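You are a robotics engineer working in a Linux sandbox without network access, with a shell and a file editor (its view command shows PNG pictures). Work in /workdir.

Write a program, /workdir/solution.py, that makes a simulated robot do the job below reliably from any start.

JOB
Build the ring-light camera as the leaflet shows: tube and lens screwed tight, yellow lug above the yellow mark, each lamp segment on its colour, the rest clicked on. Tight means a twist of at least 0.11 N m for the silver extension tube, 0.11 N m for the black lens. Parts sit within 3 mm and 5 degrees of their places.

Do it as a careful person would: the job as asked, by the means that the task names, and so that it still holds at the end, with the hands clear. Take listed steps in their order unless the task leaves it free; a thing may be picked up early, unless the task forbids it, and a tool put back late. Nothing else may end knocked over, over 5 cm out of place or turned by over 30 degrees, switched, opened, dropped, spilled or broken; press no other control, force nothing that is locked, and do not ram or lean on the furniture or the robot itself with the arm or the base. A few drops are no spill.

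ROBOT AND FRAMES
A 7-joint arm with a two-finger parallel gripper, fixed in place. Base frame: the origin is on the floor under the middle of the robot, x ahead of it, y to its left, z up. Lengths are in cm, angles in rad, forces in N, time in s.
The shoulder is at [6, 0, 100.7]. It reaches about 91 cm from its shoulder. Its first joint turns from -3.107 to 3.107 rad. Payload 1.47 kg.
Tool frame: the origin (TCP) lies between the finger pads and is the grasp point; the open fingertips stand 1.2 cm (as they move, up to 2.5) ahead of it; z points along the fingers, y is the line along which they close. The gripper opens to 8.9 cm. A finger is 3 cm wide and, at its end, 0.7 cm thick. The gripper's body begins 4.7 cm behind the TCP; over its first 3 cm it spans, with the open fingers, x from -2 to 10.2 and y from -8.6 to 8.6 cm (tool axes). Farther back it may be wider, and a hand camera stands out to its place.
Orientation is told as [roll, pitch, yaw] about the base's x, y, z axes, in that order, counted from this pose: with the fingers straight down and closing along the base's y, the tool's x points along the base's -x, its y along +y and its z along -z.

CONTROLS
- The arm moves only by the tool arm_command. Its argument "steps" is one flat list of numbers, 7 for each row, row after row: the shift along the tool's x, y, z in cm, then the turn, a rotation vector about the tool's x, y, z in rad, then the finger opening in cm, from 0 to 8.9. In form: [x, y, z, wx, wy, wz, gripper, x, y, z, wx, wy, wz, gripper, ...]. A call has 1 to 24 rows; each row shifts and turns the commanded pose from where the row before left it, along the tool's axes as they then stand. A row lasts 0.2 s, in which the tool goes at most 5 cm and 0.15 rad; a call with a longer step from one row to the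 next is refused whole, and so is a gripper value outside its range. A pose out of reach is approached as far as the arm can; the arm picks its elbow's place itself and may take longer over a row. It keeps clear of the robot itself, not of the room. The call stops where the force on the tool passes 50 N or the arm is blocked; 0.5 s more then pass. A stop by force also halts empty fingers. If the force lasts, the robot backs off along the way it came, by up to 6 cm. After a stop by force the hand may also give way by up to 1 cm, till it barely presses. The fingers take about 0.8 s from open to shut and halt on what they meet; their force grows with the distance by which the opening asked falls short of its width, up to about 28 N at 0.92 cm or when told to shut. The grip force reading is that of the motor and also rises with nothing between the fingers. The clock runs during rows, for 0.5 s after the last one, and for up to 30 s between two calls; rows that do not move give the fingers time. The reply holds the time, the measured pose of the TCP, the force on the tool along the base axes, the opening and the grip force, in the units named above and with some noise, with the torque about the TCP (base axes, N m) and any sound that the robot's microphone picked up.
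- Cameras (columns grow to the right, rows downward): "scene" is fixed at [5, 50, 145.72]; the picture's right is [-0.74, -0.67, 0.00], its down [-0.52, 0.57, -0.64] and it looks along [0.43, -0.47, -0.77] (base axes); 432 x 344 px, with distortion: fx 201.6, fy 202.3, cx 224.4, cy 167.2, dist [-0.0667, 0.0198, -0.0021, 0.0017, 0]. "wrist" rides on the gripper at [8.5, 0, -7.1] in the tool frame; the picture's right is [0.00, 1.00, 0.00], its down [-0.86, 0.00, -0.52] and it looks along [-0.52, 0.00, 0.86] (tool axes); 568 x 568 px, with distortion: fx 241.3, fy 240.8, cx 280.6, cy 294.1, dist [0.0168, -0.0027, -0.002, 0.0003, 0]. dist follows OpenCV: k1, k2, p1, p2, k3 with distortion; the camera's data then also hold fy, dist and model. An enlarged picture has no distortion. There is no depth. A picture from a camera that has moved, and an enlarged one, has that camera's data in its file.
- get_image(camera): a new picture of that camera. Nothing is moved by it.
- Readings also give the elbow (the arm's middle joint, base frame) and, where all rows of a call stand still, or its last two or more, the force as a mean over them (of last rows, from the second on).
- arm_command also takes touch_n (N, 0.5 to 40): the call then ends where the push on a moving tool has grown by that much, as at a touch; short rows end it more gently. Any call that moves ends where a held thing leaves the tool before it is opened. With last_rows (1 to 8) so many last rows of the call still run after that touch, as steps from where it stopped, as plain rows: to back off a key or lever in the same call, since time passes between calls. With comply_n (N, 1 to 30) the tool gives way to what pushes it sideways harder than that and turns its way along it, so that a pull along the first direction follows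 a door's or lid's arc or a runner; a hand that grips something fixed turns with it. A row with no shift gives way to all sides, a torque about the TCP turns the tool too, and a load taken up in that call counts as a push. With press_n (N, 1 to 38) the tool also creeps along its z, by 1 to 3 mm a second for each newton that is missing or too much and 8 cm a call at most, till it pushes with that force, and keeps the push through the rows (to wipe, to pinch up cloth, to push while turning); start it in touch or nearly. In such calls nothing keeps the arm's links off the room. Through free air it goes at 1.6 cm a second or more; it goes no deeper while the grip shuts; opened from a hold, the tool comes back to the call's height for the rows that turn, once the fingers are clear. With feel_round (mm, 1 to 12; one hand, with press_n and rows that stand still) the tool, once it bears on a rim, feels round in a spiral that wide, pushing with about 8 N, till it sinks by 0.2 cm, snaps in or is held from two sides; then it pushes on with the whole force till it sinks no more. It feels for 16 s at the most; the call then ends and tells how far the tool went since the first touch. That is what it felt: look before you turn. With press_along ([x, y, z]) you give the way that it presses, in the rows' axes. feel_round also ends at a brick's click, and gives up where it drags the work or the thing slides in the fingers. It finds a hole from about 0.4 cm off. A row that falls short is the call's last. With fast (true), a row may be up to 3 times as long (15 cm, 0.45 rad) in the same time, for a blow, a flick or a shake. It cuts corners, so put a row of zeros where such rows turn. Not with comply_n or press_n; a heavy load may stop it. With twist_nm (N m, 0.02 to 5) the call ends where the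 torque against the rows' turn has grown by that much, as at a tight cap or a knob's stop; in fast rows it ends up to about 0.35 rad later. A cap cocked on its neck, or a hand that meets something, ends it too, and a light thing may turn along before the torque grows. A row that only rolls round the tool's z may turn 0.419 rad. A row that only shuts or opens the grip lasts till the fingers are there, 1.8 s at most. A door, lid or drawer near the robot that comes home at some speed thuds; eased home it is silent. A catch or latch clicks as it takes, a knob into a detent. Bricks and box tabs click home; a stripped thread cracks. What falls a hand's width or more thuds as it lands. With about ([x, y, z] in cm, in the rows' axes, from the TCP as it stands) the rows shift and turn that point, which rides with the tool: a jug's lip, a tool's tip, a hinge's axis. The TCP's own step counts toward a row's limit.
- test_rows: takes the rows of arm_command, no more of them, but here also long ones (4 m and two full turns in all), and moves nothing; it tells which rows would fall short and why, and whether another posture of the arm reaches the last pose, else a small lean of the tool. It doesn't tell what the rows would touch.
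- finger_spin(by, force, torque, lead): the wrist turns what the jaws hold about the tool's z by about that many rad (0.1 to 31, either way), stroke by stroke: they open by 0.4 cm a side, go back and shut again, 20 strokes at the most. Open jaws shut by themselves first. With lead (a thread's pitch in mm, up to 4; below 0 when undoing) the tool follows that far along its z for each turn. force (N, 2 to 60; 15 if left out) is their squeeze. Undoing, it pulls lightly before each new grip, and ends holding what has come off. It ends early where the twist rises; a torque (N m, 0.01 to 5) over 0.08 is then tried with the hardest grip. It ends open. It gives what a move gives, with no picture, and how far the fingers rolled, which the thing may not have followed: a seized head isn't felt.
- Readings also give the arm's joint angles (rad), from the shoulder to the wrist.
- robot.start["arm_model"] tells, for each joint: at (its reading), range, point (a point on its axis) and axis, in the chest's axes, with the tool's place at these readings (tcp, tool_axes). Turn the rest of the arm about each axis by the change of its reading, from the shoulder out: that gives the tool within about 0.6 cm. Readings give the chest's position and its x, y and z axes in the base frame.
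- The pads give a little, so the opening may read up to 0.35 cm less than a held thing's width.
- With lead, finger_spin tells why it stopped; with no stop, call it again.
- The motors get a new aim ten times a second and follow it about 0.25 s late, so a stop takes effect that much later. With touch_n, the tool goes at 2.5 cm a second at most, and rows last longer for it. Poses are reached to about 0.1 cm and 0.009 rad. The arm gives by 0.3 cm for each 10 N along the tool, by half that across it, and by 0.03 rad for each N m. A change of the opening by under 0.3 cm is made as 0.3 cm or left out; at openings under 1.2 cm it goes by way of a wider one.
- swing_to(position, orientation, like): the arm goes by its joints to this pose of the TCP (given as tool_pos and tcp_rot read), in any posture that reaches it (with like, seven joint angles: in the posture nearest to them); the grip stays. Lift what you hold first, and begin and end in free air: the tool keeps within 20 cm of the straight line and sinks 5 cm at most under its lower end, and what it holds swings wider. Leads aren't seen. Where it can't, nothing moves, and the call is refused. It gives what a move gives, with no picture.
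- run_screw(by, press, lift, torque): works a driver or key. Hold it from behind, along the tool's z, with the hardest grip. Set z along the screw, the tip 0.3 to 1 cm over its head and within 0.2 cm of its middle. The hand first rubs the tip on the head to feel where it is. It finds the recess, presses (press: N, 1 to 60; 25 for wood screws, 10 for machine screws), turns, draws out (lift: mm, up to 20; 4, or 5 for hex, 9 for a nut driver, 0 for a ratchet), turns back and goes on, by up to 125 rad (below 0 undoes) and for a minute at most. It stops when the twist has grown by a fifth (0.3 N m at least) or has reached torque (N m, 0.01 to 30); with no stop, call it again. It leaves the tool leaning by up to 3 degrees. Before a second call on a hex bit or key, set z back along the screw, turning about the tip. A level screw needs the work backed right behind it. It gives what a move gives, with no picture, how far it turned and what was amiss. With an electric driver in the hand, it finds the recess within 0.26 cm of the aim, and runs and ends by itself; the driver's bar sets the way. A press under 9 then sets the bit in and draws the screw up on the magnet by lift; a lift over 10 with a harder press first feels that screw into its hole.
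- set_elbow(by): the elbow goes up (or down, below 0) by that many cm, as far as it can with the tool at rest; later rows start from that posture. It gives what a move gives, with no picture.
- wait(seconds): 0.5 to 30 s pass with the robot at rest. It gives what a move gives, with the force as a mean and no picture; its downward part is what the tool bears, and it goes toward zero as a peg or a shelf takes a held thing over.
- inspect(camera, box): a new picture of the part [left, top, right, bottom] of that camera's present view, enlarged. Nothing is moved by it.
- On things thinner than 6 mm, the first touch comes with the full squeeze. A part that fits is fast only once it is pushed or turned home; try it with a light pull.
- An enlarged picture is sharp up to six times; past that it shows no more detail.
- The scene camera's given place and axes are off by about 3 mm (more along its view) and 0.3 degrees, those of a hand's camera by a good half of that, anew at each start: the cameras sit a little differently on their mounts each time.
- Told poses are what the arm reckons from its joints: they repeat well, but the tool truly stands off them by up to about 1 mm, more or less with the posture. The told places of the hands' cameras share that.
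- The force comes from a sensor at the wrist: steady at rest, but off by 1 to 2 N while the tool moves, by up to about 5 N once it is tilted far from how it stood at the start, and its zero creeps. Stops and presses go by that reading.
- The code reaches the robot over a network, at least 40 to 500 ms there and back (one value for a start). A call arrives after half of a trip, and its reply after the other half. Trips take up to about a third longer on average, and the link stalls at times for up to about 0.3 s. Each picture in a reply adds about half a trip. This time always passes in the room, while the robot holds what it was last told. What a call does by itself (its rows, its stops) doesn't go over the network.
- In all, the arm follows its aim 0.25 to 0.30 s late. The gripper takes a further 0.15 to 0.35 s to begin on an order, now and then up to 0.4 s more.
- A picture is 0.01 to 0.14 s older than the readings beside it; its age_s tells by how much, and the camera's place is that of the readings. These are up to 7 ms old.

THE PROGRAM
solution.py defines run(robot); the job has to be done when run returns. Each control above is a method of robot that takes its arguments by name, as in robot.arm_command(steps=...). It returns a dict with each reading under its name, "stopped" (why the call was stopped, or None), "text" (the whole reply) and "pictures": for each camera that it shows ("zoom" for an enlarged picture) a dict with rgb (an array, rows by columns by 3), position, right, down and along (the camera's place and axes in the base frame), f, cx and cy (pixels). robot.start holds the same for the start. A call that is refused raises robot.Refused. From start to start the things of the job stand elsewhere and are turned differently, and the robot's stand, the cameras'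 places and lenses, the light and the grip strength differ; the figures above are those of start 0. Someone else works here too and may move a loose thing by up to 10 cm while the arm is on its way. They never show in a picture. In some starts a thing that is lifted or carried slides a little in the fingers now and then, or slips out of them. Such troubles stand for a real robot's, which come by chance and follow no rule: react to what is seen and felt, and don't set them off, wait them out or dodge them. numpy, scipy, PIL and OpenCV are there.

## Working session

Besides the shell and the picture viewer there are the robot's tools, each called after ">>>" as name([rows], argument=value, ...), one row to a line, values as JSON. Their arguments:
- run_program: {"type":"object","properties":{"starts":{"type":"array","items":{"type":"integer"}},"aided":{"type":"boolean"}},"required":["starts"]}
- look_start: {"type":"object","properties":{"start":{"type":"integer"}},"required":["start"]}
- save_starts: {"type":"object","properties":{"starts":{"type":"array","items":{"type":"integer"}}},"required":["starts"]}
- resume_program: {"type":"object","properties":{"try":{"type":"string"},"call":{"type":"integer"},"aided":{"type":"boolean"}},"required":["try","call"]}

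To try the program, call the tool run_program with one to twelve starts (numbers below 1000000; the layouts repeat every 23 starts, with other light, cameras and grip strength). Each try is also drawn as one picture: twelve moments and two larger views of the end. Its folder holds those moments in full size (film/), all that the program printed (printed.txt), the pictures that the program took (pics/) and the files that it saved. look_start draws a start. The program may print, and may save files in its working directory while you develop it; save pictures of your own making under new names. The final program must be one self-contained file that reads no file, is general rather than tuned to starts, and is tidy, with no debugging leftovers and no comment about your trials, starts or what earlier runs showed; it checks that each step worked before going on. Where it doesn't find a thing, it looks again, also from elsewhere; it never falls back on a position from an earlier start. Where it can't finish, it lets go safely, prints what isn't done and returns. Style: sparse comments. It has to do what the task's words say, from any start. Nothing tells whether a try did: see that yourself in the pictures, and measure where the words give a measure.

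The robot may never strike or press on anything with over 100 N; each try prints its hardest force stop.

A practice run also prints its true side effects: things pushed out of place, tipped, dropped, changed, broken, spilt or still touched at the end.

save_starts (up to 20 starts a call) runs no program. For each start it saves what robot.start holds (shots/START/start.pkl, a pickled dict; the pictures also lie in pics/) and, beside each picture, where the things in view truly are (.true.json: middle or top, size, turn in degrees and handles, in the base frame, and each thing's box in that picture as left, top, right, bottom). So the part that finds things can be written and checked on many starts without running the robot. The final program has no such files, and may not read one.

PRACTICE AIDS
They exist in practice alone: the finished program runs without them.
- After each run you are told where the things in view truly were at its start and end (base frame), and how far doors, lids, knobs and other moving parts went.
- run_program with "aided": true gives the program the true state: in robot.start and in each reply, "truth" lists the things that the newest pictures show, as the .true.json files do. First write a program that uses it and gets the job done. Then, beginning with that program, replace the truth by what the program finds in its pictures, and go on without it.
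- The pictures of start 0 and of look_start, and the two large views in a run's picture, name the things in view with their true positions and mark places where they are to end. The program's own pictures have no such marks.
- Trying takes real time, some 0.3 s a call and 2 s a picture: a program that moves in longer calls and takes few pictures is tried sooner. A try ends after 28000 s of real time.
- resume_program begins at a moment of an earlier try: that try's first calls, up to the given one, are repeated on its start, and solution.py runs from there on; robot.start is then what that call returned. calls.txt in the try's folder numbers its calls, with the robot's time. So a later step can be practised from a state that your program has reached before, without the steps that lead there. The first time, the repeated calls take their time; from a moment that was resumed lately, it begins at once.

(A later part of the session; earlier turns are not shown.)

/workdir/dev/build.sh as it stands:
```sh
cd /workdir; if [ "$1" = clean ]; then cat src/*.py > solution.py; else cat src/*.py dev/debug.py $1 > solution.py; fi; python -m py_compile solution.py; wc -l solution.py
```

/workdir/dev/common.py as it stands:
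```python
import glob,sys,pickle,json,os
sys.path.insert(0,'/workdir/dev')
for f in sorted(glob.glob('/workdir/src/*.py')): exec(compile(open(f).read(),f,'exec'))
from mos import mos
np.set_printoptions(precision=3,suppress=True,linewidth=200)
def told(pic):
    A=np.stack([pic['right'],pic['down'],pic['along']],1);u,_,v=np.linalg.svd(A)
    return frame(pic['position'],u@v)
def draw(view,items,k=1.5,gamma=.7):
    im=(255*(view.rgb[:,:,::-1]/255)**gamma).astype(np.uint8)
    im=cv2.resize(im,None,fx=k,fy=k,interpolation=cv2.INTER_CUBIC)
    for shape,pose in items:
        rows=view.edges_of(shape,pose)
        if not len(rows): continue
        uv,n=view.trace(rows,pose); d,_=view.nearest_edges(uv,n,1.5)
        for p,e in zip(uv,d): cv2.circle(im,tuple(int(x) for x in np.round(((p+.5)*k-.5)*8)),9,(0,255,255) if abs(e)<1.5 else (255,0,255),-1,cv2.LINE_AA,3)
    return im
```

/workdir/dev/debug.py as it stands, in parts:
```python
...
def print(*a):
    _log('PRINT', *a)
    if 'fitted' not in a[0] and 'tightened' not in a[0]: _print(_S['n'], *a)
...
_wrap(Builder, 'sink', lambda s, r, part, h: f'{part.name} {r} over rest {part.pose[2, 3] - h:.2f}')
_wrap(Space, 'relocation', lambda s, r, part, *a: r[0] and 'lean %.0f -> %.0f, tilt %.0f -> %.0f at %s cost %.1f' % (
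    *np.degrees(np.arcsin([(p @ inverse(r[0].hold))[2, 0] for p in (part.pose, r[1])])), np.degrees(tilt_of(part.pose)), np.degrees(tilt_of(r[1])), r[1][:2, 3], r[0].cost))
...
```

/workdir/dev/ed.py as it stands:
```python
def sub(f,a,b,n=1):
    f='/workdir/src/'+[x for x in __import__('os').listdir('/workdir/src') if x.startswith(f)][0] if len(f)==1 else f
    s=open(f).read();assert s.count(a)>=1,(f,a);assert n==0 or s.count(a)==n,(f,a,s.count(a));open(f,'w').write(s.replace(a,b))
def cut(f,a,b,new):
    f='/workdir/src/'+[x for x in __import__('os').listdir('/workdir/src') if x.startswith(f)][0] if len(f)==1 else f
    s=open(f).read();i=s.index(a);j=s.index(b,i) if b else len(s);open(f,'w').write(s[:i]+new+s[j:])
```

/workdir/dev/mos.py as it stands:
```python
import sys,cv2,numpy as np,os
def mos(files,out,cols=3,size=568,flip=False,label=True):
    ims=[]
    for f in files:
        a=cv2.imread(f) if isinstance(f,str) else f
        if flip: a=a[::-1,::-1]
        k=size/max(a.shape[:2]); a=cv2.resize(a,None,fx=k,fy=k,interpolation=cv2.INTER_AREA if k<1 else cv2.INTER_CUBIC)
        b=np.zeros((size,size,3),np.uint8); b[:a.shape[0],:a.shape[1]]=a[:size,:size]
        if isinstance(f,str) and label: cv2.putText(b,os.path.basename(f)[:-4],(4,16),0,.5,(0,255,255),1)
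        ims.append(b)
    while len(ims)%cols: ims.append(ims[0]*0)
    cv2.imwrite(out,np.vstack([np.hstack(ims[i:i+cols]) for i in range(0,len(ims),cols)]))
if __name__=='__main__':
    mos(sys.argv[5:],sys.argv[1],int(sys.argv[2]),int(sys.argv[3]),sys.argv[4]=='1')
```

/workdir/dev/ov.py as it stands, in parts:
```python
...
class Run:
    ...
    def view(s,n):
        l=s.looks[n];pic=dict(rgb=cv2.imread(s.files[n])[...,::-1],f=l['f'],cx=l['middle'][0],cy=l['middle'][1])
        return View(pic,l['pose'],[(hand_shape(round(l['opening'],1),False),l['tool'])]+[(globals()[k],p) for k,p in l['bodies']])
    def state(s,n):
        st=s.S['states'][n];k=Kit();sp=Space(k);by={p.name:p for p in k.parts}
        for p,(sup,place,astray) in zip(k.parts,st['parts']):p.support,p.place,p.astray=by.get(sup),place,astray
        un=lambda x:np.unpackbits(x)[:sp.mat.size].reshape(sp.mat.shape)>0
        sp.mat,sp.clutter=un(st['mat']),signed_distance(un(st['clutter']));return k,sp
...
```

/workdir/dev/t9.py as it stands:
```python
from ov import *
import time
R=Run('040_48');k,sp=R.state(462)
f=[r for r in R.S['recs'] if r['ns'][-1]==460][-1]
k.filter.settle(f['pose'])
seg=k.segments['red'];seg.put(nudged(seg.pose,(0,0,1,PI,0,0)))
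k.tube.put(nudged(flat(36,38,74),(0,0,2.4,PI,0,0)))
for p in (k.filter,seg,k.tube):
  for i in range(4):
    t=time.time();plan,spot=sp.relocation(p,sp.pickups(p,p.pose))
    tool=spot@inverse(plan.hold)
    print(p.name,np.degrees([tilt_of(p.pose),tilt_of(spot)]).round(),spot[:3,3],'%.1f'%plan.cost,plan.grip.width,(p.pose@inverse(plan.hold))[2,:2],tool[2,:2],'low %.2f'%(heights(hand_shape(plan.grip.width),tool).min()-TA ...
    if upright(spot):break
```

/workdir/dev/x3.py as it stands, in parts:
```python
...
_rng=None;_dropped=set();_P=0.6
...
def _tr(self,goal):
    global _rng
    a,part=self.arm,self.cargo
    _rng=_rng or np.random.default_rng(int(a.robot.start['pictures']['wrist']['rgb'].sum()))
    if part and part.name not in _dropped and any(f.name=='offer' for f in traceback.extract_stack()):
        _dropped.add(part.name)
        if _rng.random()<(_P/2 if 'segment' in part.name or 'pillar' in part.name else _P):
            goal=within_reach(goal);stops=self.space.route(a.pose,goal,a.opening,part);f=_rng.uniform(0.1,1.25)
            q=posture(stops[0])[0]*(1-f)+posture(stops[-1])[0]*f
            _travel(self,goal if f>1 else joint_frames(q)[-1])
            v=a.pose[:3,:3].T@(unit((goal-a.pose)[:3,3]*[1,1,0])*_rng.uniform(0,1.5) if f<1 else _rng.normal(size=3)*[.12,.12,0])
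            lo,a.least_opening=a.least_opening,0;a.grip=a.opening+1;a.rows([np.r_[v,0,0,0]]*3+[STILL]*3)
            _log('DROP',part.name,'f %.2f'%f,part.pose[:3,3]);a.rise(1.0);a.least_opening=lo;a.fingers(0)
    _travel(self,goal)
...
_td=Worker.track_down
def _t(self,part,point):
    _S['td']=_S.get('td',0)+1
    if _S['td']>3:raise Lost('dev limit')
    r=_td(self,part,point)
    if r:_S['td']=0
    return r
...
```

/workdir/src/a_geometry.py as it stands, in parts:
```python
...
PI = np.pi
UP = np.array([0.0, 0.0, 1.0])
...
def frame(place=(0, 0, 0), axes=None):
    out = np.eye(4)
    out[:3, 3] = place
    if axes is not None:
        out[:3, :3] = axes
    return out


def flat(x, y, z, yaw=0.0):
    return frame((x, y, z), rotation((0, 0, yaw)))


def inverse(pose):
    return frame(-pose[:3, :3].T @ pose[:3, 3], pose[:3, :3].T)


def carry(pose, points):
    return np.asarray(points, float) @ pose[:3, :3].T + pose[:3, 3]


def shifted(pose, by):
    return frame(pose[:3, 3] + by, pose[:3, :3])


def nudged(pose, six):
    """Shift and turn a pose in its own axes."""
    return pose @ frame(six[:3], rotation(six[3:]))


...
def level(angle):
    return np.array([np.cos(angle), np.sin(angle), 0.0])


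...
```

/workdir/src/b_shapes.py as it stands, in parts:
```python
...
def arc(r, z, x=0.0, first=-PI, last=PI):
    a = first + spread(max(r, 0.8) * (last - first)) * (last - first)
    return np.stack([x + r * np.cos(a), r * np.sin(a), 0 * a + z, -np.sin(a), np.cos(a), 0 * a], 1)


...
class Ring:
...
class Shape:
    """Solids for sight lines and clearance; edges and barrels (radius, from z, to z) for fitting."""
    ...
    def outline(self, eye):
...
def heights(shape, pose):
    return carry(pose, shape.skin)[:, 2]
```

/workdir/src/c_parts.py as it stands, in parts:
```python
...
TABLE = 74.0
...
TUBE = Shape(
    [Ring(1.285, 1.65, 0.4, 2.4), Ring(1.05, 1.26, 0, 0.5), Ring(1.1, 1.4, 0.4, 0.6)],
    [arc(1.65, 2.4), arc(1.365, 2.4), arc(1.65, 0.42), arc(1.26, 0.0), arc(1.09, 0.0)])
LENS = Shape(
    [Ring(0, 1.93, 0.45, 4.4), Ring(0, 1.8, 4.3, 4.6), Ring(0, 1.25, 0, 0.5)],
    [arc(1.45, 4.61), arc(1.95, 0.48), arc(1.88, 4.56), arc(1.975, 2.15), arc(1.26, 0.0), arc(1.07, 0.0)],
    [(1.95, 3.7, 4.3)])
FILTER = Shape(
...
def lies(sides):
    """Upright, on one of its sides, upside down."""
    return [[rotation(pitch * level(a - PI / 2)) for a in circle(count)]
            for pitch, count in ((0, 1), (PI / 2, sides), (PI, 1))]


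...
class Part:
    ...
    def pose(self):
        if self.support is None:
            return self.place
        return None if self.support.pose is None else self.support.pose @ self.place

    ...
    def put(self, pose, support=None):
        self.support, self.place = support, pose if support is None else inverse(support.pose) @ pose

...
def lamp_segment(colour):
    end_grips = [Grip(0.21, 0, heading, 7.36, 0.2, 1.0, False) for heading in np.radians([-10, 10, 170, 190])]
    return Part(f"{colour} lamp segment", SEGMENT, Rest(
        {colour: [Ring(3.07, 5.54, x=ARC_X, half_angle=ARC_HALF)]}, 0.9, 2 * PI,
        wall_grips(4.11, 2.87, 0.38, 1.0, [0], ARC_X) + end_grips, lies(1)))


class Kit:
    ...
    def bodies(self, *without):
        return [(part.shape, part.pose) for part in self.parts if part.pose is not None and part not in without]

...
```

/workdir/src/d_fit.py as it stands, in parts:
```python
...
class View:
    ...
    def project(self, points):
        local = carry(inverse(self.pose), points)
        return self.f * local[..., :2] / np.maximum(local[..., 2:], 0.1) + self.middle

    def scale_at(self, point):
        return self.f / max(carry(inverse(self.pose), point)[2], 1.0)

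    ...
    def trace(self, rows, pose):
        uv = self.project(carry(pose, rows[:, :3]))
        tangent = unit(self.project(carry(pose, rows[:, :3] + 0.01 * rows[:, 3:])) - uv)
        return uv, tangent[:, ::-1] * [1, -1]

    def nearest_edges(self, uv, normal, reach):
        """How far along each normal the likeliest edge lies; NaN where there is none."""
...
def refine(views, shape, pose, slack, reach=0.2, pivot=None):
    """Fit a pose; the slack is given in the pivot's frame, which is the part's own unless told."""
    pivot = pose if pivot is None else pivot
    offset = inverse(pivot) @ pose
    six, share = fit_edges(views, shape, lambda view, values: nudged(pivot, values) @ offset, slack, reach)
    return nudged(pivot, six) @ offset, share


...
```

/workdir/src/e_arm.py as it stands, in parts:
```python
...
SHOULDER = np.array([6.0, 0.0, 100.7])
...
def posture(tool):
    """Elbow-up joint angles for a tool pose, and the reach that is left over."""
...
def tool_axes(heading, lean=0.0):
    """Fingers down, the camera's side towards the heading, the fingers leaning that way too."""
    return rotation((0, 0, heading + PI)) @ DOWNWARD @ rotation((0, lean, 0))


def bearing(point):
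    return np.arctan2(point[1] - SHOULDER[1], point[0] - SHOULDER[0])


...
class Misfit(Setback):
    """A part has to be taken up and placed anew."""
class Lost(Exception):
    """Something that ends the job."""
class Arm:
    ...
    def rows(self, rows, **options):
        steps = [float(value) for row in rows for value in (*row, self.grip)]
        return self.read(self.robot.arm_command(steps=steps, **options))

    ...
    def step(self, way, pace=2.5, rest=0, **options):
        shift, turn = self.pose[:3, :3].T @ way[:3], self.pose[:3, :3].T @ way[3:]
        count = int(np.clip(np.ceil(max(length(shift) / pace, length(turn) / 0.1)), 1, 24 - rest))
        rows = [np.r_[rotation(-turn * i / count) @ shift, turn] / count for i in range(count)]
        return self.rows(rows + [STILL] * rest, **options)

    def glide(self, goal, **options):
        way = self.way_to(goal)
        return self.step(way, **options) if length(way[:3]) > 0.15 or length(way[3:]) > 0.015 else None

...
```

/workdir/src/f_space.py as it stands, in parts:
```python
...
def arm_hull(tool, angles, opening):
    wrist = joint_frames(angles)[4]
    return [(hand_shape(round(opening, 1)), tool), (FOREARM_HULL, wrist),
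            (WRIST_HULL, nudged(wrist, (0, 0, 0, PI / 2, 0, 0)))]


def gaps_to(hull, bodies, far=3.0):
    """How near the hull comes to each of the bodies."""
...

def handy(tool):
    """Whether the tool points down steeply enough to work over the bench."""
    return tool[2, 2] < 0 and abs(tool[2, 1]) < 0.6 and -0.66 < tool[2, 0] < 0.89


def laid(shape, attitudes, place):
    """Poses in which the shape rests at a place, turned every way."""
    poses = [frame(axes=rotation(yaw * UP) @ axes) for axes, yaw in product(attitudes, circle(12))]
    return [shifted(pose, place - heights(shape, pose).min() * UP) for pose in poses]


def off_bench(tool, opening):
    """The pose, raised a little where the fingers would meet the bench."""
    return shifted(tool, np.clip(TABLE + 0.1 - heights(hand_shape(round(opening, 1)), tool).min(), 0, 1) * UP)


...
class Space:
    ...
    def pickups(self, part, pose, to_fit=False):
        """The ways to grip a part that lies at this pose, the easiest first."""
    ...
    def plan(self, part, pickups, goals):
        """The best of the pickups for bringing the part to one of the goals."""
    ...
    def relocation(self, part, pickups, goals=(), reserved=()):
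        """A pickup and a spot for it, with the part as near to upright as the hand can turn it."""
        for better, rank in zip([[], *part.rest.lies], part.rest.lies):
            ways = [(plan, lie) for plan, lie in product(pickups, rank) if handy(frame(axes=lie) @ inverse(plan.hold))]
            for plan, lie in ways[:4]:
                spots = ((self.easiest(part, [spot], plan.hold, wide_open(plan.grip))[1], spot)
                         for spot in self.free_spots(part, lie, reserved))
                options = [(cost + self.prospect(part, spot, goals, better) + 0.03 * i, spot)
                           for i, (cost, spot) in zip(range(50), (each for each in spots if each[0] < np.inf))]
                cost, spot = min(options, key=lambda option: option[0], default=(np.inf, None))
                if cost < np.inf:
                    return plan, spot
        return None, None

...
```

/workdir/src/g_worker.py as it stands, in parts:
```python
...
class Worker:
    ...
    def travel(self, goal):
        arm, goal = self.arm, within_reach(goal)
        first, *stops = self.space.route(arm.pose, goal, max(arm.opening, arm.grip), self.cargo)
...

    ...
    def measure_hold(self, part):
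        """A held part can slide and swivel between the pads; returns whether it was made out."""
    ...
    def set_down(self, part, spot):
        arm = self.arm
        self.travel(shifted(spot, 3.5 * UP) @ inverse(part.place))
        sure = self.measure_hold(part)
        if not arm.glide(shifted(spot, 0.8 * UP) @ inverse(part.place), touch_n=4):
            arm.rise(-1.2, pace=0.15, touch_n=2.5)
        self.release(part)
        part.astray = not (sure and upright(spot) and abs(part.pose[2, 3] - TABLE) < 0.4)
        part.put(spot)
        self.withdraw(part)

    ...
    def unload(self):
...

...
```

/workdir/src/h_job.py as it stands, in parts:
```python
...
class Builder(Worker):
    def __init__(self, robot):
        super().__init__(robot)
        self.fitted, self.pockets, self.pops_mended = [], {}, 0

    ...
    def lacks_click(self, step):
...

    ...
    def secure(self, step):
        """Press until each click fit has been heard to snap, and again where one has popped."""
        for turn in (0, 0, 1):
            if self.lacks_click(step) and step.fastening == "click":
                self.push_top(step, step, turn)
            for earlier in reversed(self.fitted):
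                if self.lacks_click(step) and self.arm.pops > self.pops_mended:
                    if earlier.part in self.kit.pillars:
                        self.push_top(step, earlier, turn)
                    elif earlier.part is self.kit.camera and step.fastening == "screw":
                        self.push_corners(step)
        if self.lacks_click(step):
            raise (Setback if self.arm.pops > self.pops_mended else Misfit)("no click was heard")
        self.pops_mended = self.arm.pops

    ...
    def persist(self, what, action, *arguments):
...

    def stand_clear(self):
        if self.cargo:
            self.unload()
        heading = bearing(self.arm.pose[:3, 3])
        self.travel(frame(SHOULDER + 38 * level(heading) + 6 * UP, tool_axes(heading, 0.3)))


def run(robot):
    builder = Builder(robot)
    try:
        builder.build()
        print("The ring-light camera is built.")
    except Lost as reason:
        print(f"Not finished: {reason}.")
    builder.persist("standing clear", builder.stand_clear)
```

```bash
cat /tmp/bash_jobs.1000/90cda544b349/stdout /tmp/bash_jobs.1000/90cda544b349/stderr; kill -- -$(cat /tmp/bash_jobs.1000/90cda544b349/pid); cd /workdir/dev; cat > t11.py <<'E'
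from ov import *
import time
R=Run('040_48');k,sp=R.state(462);p=k.filter
p.put(nudged(flat(36,38.5,74),(0,0,1.2,PI,0,0)))
def why(t,op):
    ang,spare=posture(t);h=arm_hull(t,ang,op);gaps=gaps_to(h,k.bodies(p));return 'lean %.0f'%np.degrees(np.arcsin(t[2,0])),ang[4:].round(2),'%.1f'%spare,'gap %.2f'%gaps.min(),['%.2f'%(heights(*b).min()-TABLE) for b in h]
t=time.time();pk=sp.pickups(p,p.pose);print(len(pk),time.time()-t)
ways=[(pl,l) for pl,l in product(pk,p.rest.lies[1]) if handy(frame(axes=l)@inverse(pl.hold))]
for pl,l in ways[:6]:
    print(why(p.pose@inverse(pl.hold),6.1),(frame(axes=l)@inverse(pl.hold))[2,:3])
    for s in laid(p.shape,[l],(36,38.5,74))[::4]:print('    ',why(s@inverse(pl.hold),6.1))
E
timeout 100 python t11.py
```

```text
188 0.47532129287719727
('lean 0', array([0.  , 0.57, 1.96]), '23.7', 'gap 3.00', ['0.39', '24.56', '22.36']) [ 0.866 -0.5   -0.   ]
     ('lean 60', array([ 0.45,  2.64, -2.22]), '-10.0', 'gap -4.19', ['-5.29', '7.32', '4.08'])
     ('lean 60', array([-1.2 ,  1.74, -3.02]), '12.6', 'gap 3.00', ['-5.29', '7.27', '1.74'])
     ('lean 60', array([ 1.97,  1.57, -2.6 ]), '28.4', 'gap 0.71', ['-5.29', '9.83', '4.99'])
('lean 0', array([0.  , 0.57, 1.96]), '23.7', 'gap 3.00', ['0.39', '24.56', '22.36']) [ 0.866  0.5   -0.   ]
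     ('lean 60', array([-0.71,  2.54,  2.  ]), '-6.8', 'gap -4.70', ['-5.26', '5.99', '1.72'])
     ('lean 60', array([-2.36,  1.66,  2.71]), '33.0', 'gap 3.00', ['-5.26', '9.27', '4.38'])
     ('lean 60', array([1.03, 1.92, 3.14]), '6.8', 'gap -4.78', ['-5.26', '6.13', '0.77'])
('lean 0', array([0.  , 0.57, 2.48]), '23.7', 'gap 3.00', ['0.39', '24.56', '22.36']) [ 0.866 -0.5   -0.   ]
     ('lean 60', array([-0.17,  2.69, -2.77]), '-11.5', 'gap -4.65', ['-5.28', '8.03', '6.39'])
     ('lean 60', array([-1.68,  1.56, -2.76]), '23.6', 'gap 3.00', ['-5.28', '9.15', '3.95'])
     ('lean 60', array([ 1.4 ,  1.62, -2.33]), '17.9', 'gap -4.61', ['-5.28', '8.22', '2.73'])
('lean 0', array([0.  , 0.57, 2.48]), '23.7', 'gap 3.00', ['0.39', '24.56', '22.36']) [ 0.866  0.5   -0.   ]
     ('lean 60', array([-0.93,  2.14,  1.98]), '2.0', 'gap -2.53', ['-5.26', '4.90', '-0.18'])
     ('lean 60', array([2.82, 1.78, 2.55]), '36.0', 'gap 3.00', ['-5.26', '8.83', '4.54'])
     ('lean 60', array([ 0.89,  2.42, -2.92]), '-2.9', 'gap -4.80', ['-5.26', '4.52', '-0.24'])
('lean -10', array([-0.03,  0.85, -0.11]), '19.2', 'gap 1.98', ['0.37', '25.33', '23.37']) [ 0.853 -0.5   -0.15 ]
     ('lean 59', array([ 1.88,  1.38, -2.49]), '28.4', 'gap 0.71', ['-3.94', '12.96', '7.84'])
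     ('lean 59', array([ 0.3 ,  2.56, -2.33]), '-8.8', 'gap -3.64', ['-3.94', '10.51', '8.11'])
     ('lean 59', array([-1.24,  1.55, -3.01]), '16.1', 'gap 3.00', ['-3.94', '11.10', '5.55'])
('lean -10', array([-0.03,  0.85, -0.11]), '19.2', 'gap 1.98', ['0.37', '25.33', '23.37']) [ 0.853  0.5   -0.15 ]
     ('lean 59', array([1.03, 1.72, 3.1 ]), '10.2', 'gap -3.59', ['-3.91', '10.12', '4.77'])
     ('lean 59', array([-0.55,  2.48,  2.11]), '-6.2', 'gap -3.36', ['-3.91', '9.53', '5.86'])
     ('lean 59', array([-2.27,  1.42,  2.61]), '33.1', 'gap 3.00', ['-3.91', '13.58', '8.77'])
```

```bash
cd /workdir/dev && python - <<'E'
from ed import *
sub('f','return tool[2, 2] < 0 and abs(tool[2, 1]) < 0.6 and -0.66 < tool[2, 0] < 0.89','return tool[2, 2] < -0.45 and abs(tool[2, 1]) < -0.72 * tool[2, 2] and tool[2, 0] > -0.66')
sub('f','''ways = [(plan, lie) for plan, lie in product(pickups, rank) if handy(frame(axes=lie) @ inverse(plan.hold))]''','''ways = [(plan, lie) for plan, lie in product(pickups, rank) if handy(frame(axes=lie) @ inverse(plan.hold), 0.2)]''')
sub('f','def handy(tool):','def handy(tool, sideways=0.72):')
sub('f','< -0.72 * tool[2, 2]','< -sideways * tool[2, 2]')
E
timeout 300 python -u t9.py; timeout 100 python t10.py
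```

```text
filter [151.  90.] [27.    44.5   76.294] 4.7 4.6 [-0.168 -0.244] [ 0.811 -0.   ] low 0.71 28s
filter [90. 90.] [27.    44.5   76.294] 0.2 4.6 [-0. -0.] [-0. -0.] low 1.76 43s
filter [90. 90.] [27.    44.5   76.294] 0.1 4.6 [ 0. -0.] [ 0. -0.] low 1.76 44s
filter [90. 90.] [27.    44.5   76.294] 0.1 4.6 [ 0. -0.] [ 0. -0.] low 1.76 41s
red lamp segment [180. 180.] [63. 22. 75.] 1.0 2.87 [-0.  0.] [-0. -0.] low 0.13 19s
red lamp segment [180. 180.] [63. 22. 75.] 0.1 2.87 [0. 0.] [0. 0.] low 0.13 17s
red lamp segment [180. 180.] [63. 22. 75.] 0.1 2.87 [0. 0.] [0. 0.] low 0.13 22s
red lamp segment [180. 180.] [63. 22. 75.] 0.1 2.87 [0. 0.] [0. 0.] low 0.13 21s
extension tube [180.  90.] [40.5   38.5   75.648] 1.8 3.3 [-0.5 -0. ] [ 0.866 -0.   ] low -0.50 20s
extension tube [90.  0.] [40.5 38.5 74. ] 2.4 3.3 [-0.5 -0. ] [ 0.866 -0.   ] low -0.44 4s
python3.13: can't open file '/workdir/dev/t10.py': [Errno 2] No such file or directory
```

```bash
cd /workdir/dev && python - <<'E'
from ed import *
sub('f','inverse(plan.hold), 0.2)]','inverse(plan.hold), 0.4)]')
sub('f','tool).min(), 0, 1) * UP)','tool).min(), 0, 2) * UP)')
sub('c','np.radians([-10, 10, 170, 190])','np.radians([-10, 0, 10, 170, 180, 190])')
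sub('g','''        self.travel(shifted(spot, 3.5 * UP) @ inverse(part.place))
        sure = self.measure_hold(part)
        if not arm.glide(shifted(spot, 0.8 * UP) @ inverse(part.place), touch_n=4):''','''        self.travel(shifted(off_bench(spot @ inverse(part.place), arm.opening), 3.5 * UP))
        sure = self.measure_hold(part)
        if not arm.glide(shifted(off_bench(spot @ inverse(part.place), arm.opening), 0.8 * UP), touch_n=4):''')
E
cat > t10.py <<'E'
from ov import *
R=Run('040_48');f=[r for r in R.S['recs'] if r['ns'][-1]==255][-1];vs=[R.view(i) for i in f['ns']]
for v in vs:
    p,_=refine([v],LENS,f['pose'],[.03]*3+[.01]*3,.1);out=[]
    for z in np.arange(.5,4.5,.25):
        S=Shape([Ring(0,.1,0,.1)],[],[(1.98,z,z+.2)]);rows=S.outline(carry(inverse(p),v.pose[:3,3]));uv,n=v.trace(rows,p);d,_=v.nearest_edges(uv,n,5)
        o=np.sign(((uv-v.project(carry(p,rows[:,:3]*UP)))*n).sum(1));out.append(1.98+np.nanmean(d*o)/v.scale_at(p[:3,3]))
    print(np.round(out,2))
print(np.arange(.5,4.5,.25)+.1)
E
timeout 300 python -u t9.py; timeout 100 python t10.py
```

```text
filter [151.  90.] [27.    44.5   76.294] 4.7 4.6 [-0.168 -0.244] [ 0.811 -0.   ] low 0.71 17s
filter [90.  0.] [27.  44.5 74. ] 2.2 4.6 [-0.5  0. ] [ 0.866 -0.   ] low -1.54 2s
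red lamp segment [180.  90.] [18.   53.5  75.58] 6.6 7.36 [-0.5  0. ] [0.853 0.174] low -1.39 25s
red lamp segment [90.  0.] [18.  53.5 74. ] 2.0 7.36 [-0.5  0. ] [ 0.866 -0.   ] low -1.71 2s
extension tube [180.  90.] [36.    35.5   75.648] 1.8 3.3 [-0.5 -0. ] [ 0.866 -0.   ] low -0.50 22s
extension tube [90.  0.] [36.  35.5 74. ] 1.9 3.3 [-0.5 -0. ] [ 0.866 -0.   ] low -0.44 4s
[1.94 1.9  2.02 2.02 2.02 1.98 1.91 1.95 1.97 2.02 2.02 2.02 1.98 1.93 1.94 1.94]
[1.92 1.95 2.01 2.   2.02 1.91 1.98 1.91 1.96 1.97 1.97 2.   1.96 1.92 1.92 1.93]
[1.93 1.98 1.98 1.98 2.   1.92 1.96 1.92 1.97 1.98 1.98 1.99 1.91 1.93 1.94 1.95]
[0.6  0.85 1.1  1.35 1.6  1.85 2.1  2.35 2.6  2.85 3.1  3.35 3.6  3.85 4.1  4.35]
```

```bash
cd /workdir/dev && python - <<'E'
from ed import *
sub('c','    [(1.95, 3.7, 4.3)])','    [(2.0, 1.0, 1.7), (2.0, 2.7, 3.4), (1.94, 3.7, 4.3)])')
sub('c','arc(1.26, 0.0), arc(1.09, 0.0)])','arc(1.26, 0.0), arc(1.09, 0.0)], [(1.65, 0.5, 2.3)])')
sub('h','self.fitted, self.pockets, self.pops_mended = [], {}, 0','self.fitted, self.faults, self.pockets, self.pops_mended = [], [], {}, 0')
sub('h','''        if self.lacks_click(step):
            raise (Setback if self.arm.pops > self.pops_mended else Misfit)("no click was heard")
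''','''        while self.lacks_click(step) and self.arm.pops > self.pops_mended:
            self.faults.append("pushing home a click fit that popped loose")
            self.arm.pops -= 1
        if self.lacks_click(step):
            raise Misfit("no click was heard")
''')
cut('h','    def stand_clear(self):',None,'''    def stand_clear(self):
        if self.cargo:
            self.unload()
        heading = bearing(self.arm.pose[:3, 3])
        self.travel(frame(SHOULDER + 38 * level(heading) + 6 * UP, tool_axes(heading, 0.3)))

    def left_to_do(self):
        done = [self.kit.base] + [step.part for step in self.fitted]
        return self.faults + [f"fitting the {part.name}" for part in self.kit.parts if part not in done]


def run(robot):
    builder = Builder(robot)
    for stage in (builder.build, lambda: builder.persist("standing clear", builder.stand_clear)):
        try:
            stage()
        except Lost as reason:
            print(f"Stopped: {reason}.")
    left = builder.left_to_do()
    print(f"Not done: {', '.join(left)}." if left else "The ring-light camera is built.")
''')
sub('/workdir/dev/x3.py',"if _rng.random()<(_P/2 if 'segment' in part.name or 'pillar' in part.name else _P):","if _rng.random()<{'filter':.15,'pillar':.17,'housing':.35,'segment':.25,'diffuser':.5}.get(part.name.split()[-1],0):")
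sub('/workdir/dev/x3.py','part,point)','part,point,n)',0)
sub('/workdir/dev/x3.py',"_S['td']>3","_S['td']>1")
E
cat >> x3.py <<'E'
_recover=Builder.recover
def _rc(self):
    k='rec%d'%len(self.fitted);_S[k]=_S.get(k,0)+1
    if _S[k]==4:raise Lost('dev limit')
    _recover(self)
Builder.recover=_rc
E
cat > t10.py <<'E'
from ov import *
for tag in ('034_60','034_61','034_63','034_65','040_46'):
    R=Run(tag)
    for f in R.S['fits']:
        if f['shape'] in('TUBE','LENS'):
            v=R.view(f['n']);p,q=refine([v],globals()[f['shape']],f['start'],f['slack'],.25,f['pivot'])
            print(tag,f['who'],f['shape'],'%.2f %.2f'%(f['q'],q),(p-f['pose'])[:3,3])
E
timeout 200 python t10.py; cd ..; sh dev/build.sh dev/x3.py
```

```text
034_60 measure TUBE 0.90 0.81 [-0.001 -0.001 -0.002]
034_60 measure_hold TUBE 0.90 0.83 [0.002 0.004 0.003]
034_60 sight TUBE 0.74 0.69 [-0.001 -0.001 -0.001]
034_60 measure LENS 0.69 0.67 [0.001 0.004 0.007]
034_60 measure_hold LENS 0.73 0.74 [ 0.001 -0.     0.   ]
034_60 sight LENS 0.72 0.69 [ 0.003 -0.005  0.01 ]
034_61 measure TUBE 0.85 0.76 [0. 0. 0.]
034_61 measure_hold TUBE 0.92 0.87 [ 0.001 -0.001  0.001]
034_61 sight TUBE 0.82 0.41 [-0.018  0.071 -0.367]
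034_61 measure LENS 0.74 0.69 [0.001 0.001 0.003]
034_63 measure TUBE 0.95 0.85 [-0.001 -0.    -0.001]
034_63 measure_hold TUBE 0.95 0.90 [-0.002  0.001 -0.002]
034_63 sight TUBE 0.79 0.75 [ 0.001  0.001 -0.001]
034_63 measure LENS 0.68 0.63 [0.002 0.001 0.003]
034_63 measure_hold LENS 0.75 0.72 [0.001 0.001 0.001]
034_63 sight LENS 0.73 0.69 [-0.    -0.003  0.007]
034_65 measure TUBE 0.97 0.88 [-0.     0.001 -0.001]
034_65 measure_hold TUBE 0.89 0.86 [ 0.001 -0.001  0.001]
034_65 sight TUBE 0.75 0.37 [ 0.068  0.127 -0.415]
034_65 measure LENS 0.72 0.66 [0.002 0.002 0.004]
034_65 measure_hold LENS 0.74 0.70 [ 0.001 -0.001  0.001]
034_65 sight LENS 0.74 0.69 [-0.004 -0.001  0.004]
040_46 measure TUBE 0.92 0.85 [-0.001 -0.001 -0.002]
040_46 measure_hold TUBE 0.86 0.80 [0.001 0.    0.001]
040_46 check TUBE 0.82 0.78 [ 0.003  0.001 -0.002]
040_46 measure LENS 0.78 0.74 [ 0.002 -0.     0.003]
040_46 measure_hold LENS 0.77 0.76 [0.002 0.001 0.002]
040_46 check LENS 0.73 0.70 [ 0.    -0.003  0.007]
1745 solution.py
```

```bash
cd /workdir/dev && python - <<'E'
from ov import *
ims=[]
for tag in ('034_63',):
    R=Run(tag)
    for f in R.S['fits']:
        if f['shape'] in('TUBE',): ims.append(draw(R.view(f['n']),[(TUBE,f['pose'])],1))
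mos(ims,'/tmp/a.png',3,480)
E
```

```text
(no output)
```

View /tmp/a.png

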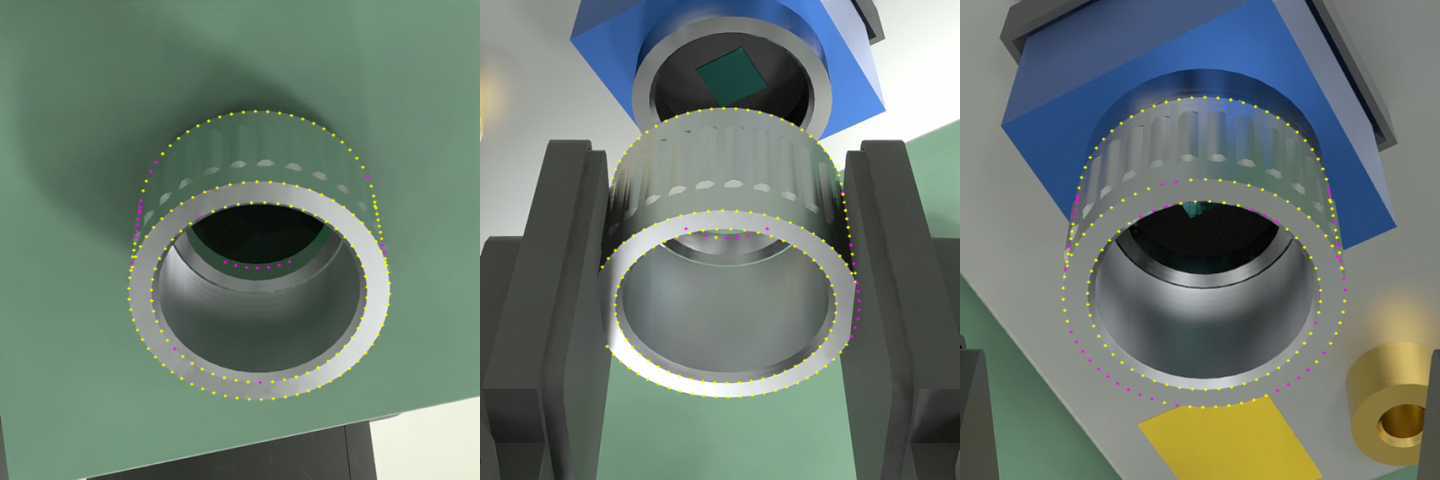

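```bash
cd /workdir/dev && python - <<'E'
from ed import *
sub('c','arc(1.09, 0.0)','arc(1.0, 0.0)')
sub('c','Ring(1.05, 1.26, 0, 0.5)','Ring(1.0, 1.26, 0, 0.5)')
E
timeout 200 python t10.py | grep TUBE | cut -c1-40; cd ..; sh dev/build.sh dev/x3.py
```

```text
034_60 measure TUBE 0.90 0.84 [-0.003 -0
034_60 measure_hold TUBE 0.90 0.86 [-0.0
034_60 sight TUBE 0.74 0.69 [-0.001 -0.0
034_61 measure TUBE 0.85 0.75 [-0.     0
034_61 measure_hold TUBE 0.92 0.89 [-0.0
034_61 sight TUBE 0.82 0.41 [-0.018  0.0
034_63 measure TUBE 0.95 0.84 [-0.001 -0
034_63 measure_hold TUBE 0.95 0.92 [-0.0
034_63 sight TUBE 0.79 0.75 [ 0.001  0.0
034_65 measure TUBE 0.97 0.85 [-0.001  0
034_65 measure_hold TUBE 0.89 0.89 [-0.0
034_65 sight TUBE 0.75 0.37 [ 0.068  0.1
040_46 measure TUBE 0.92 0.86 [-0.001 -0
040_46 measure_hold TUBE 0.86 0.83 [-0.0
040_46 check TUBE 0.82 0.78 [ 0.003  0.0
1745 solution.py
```

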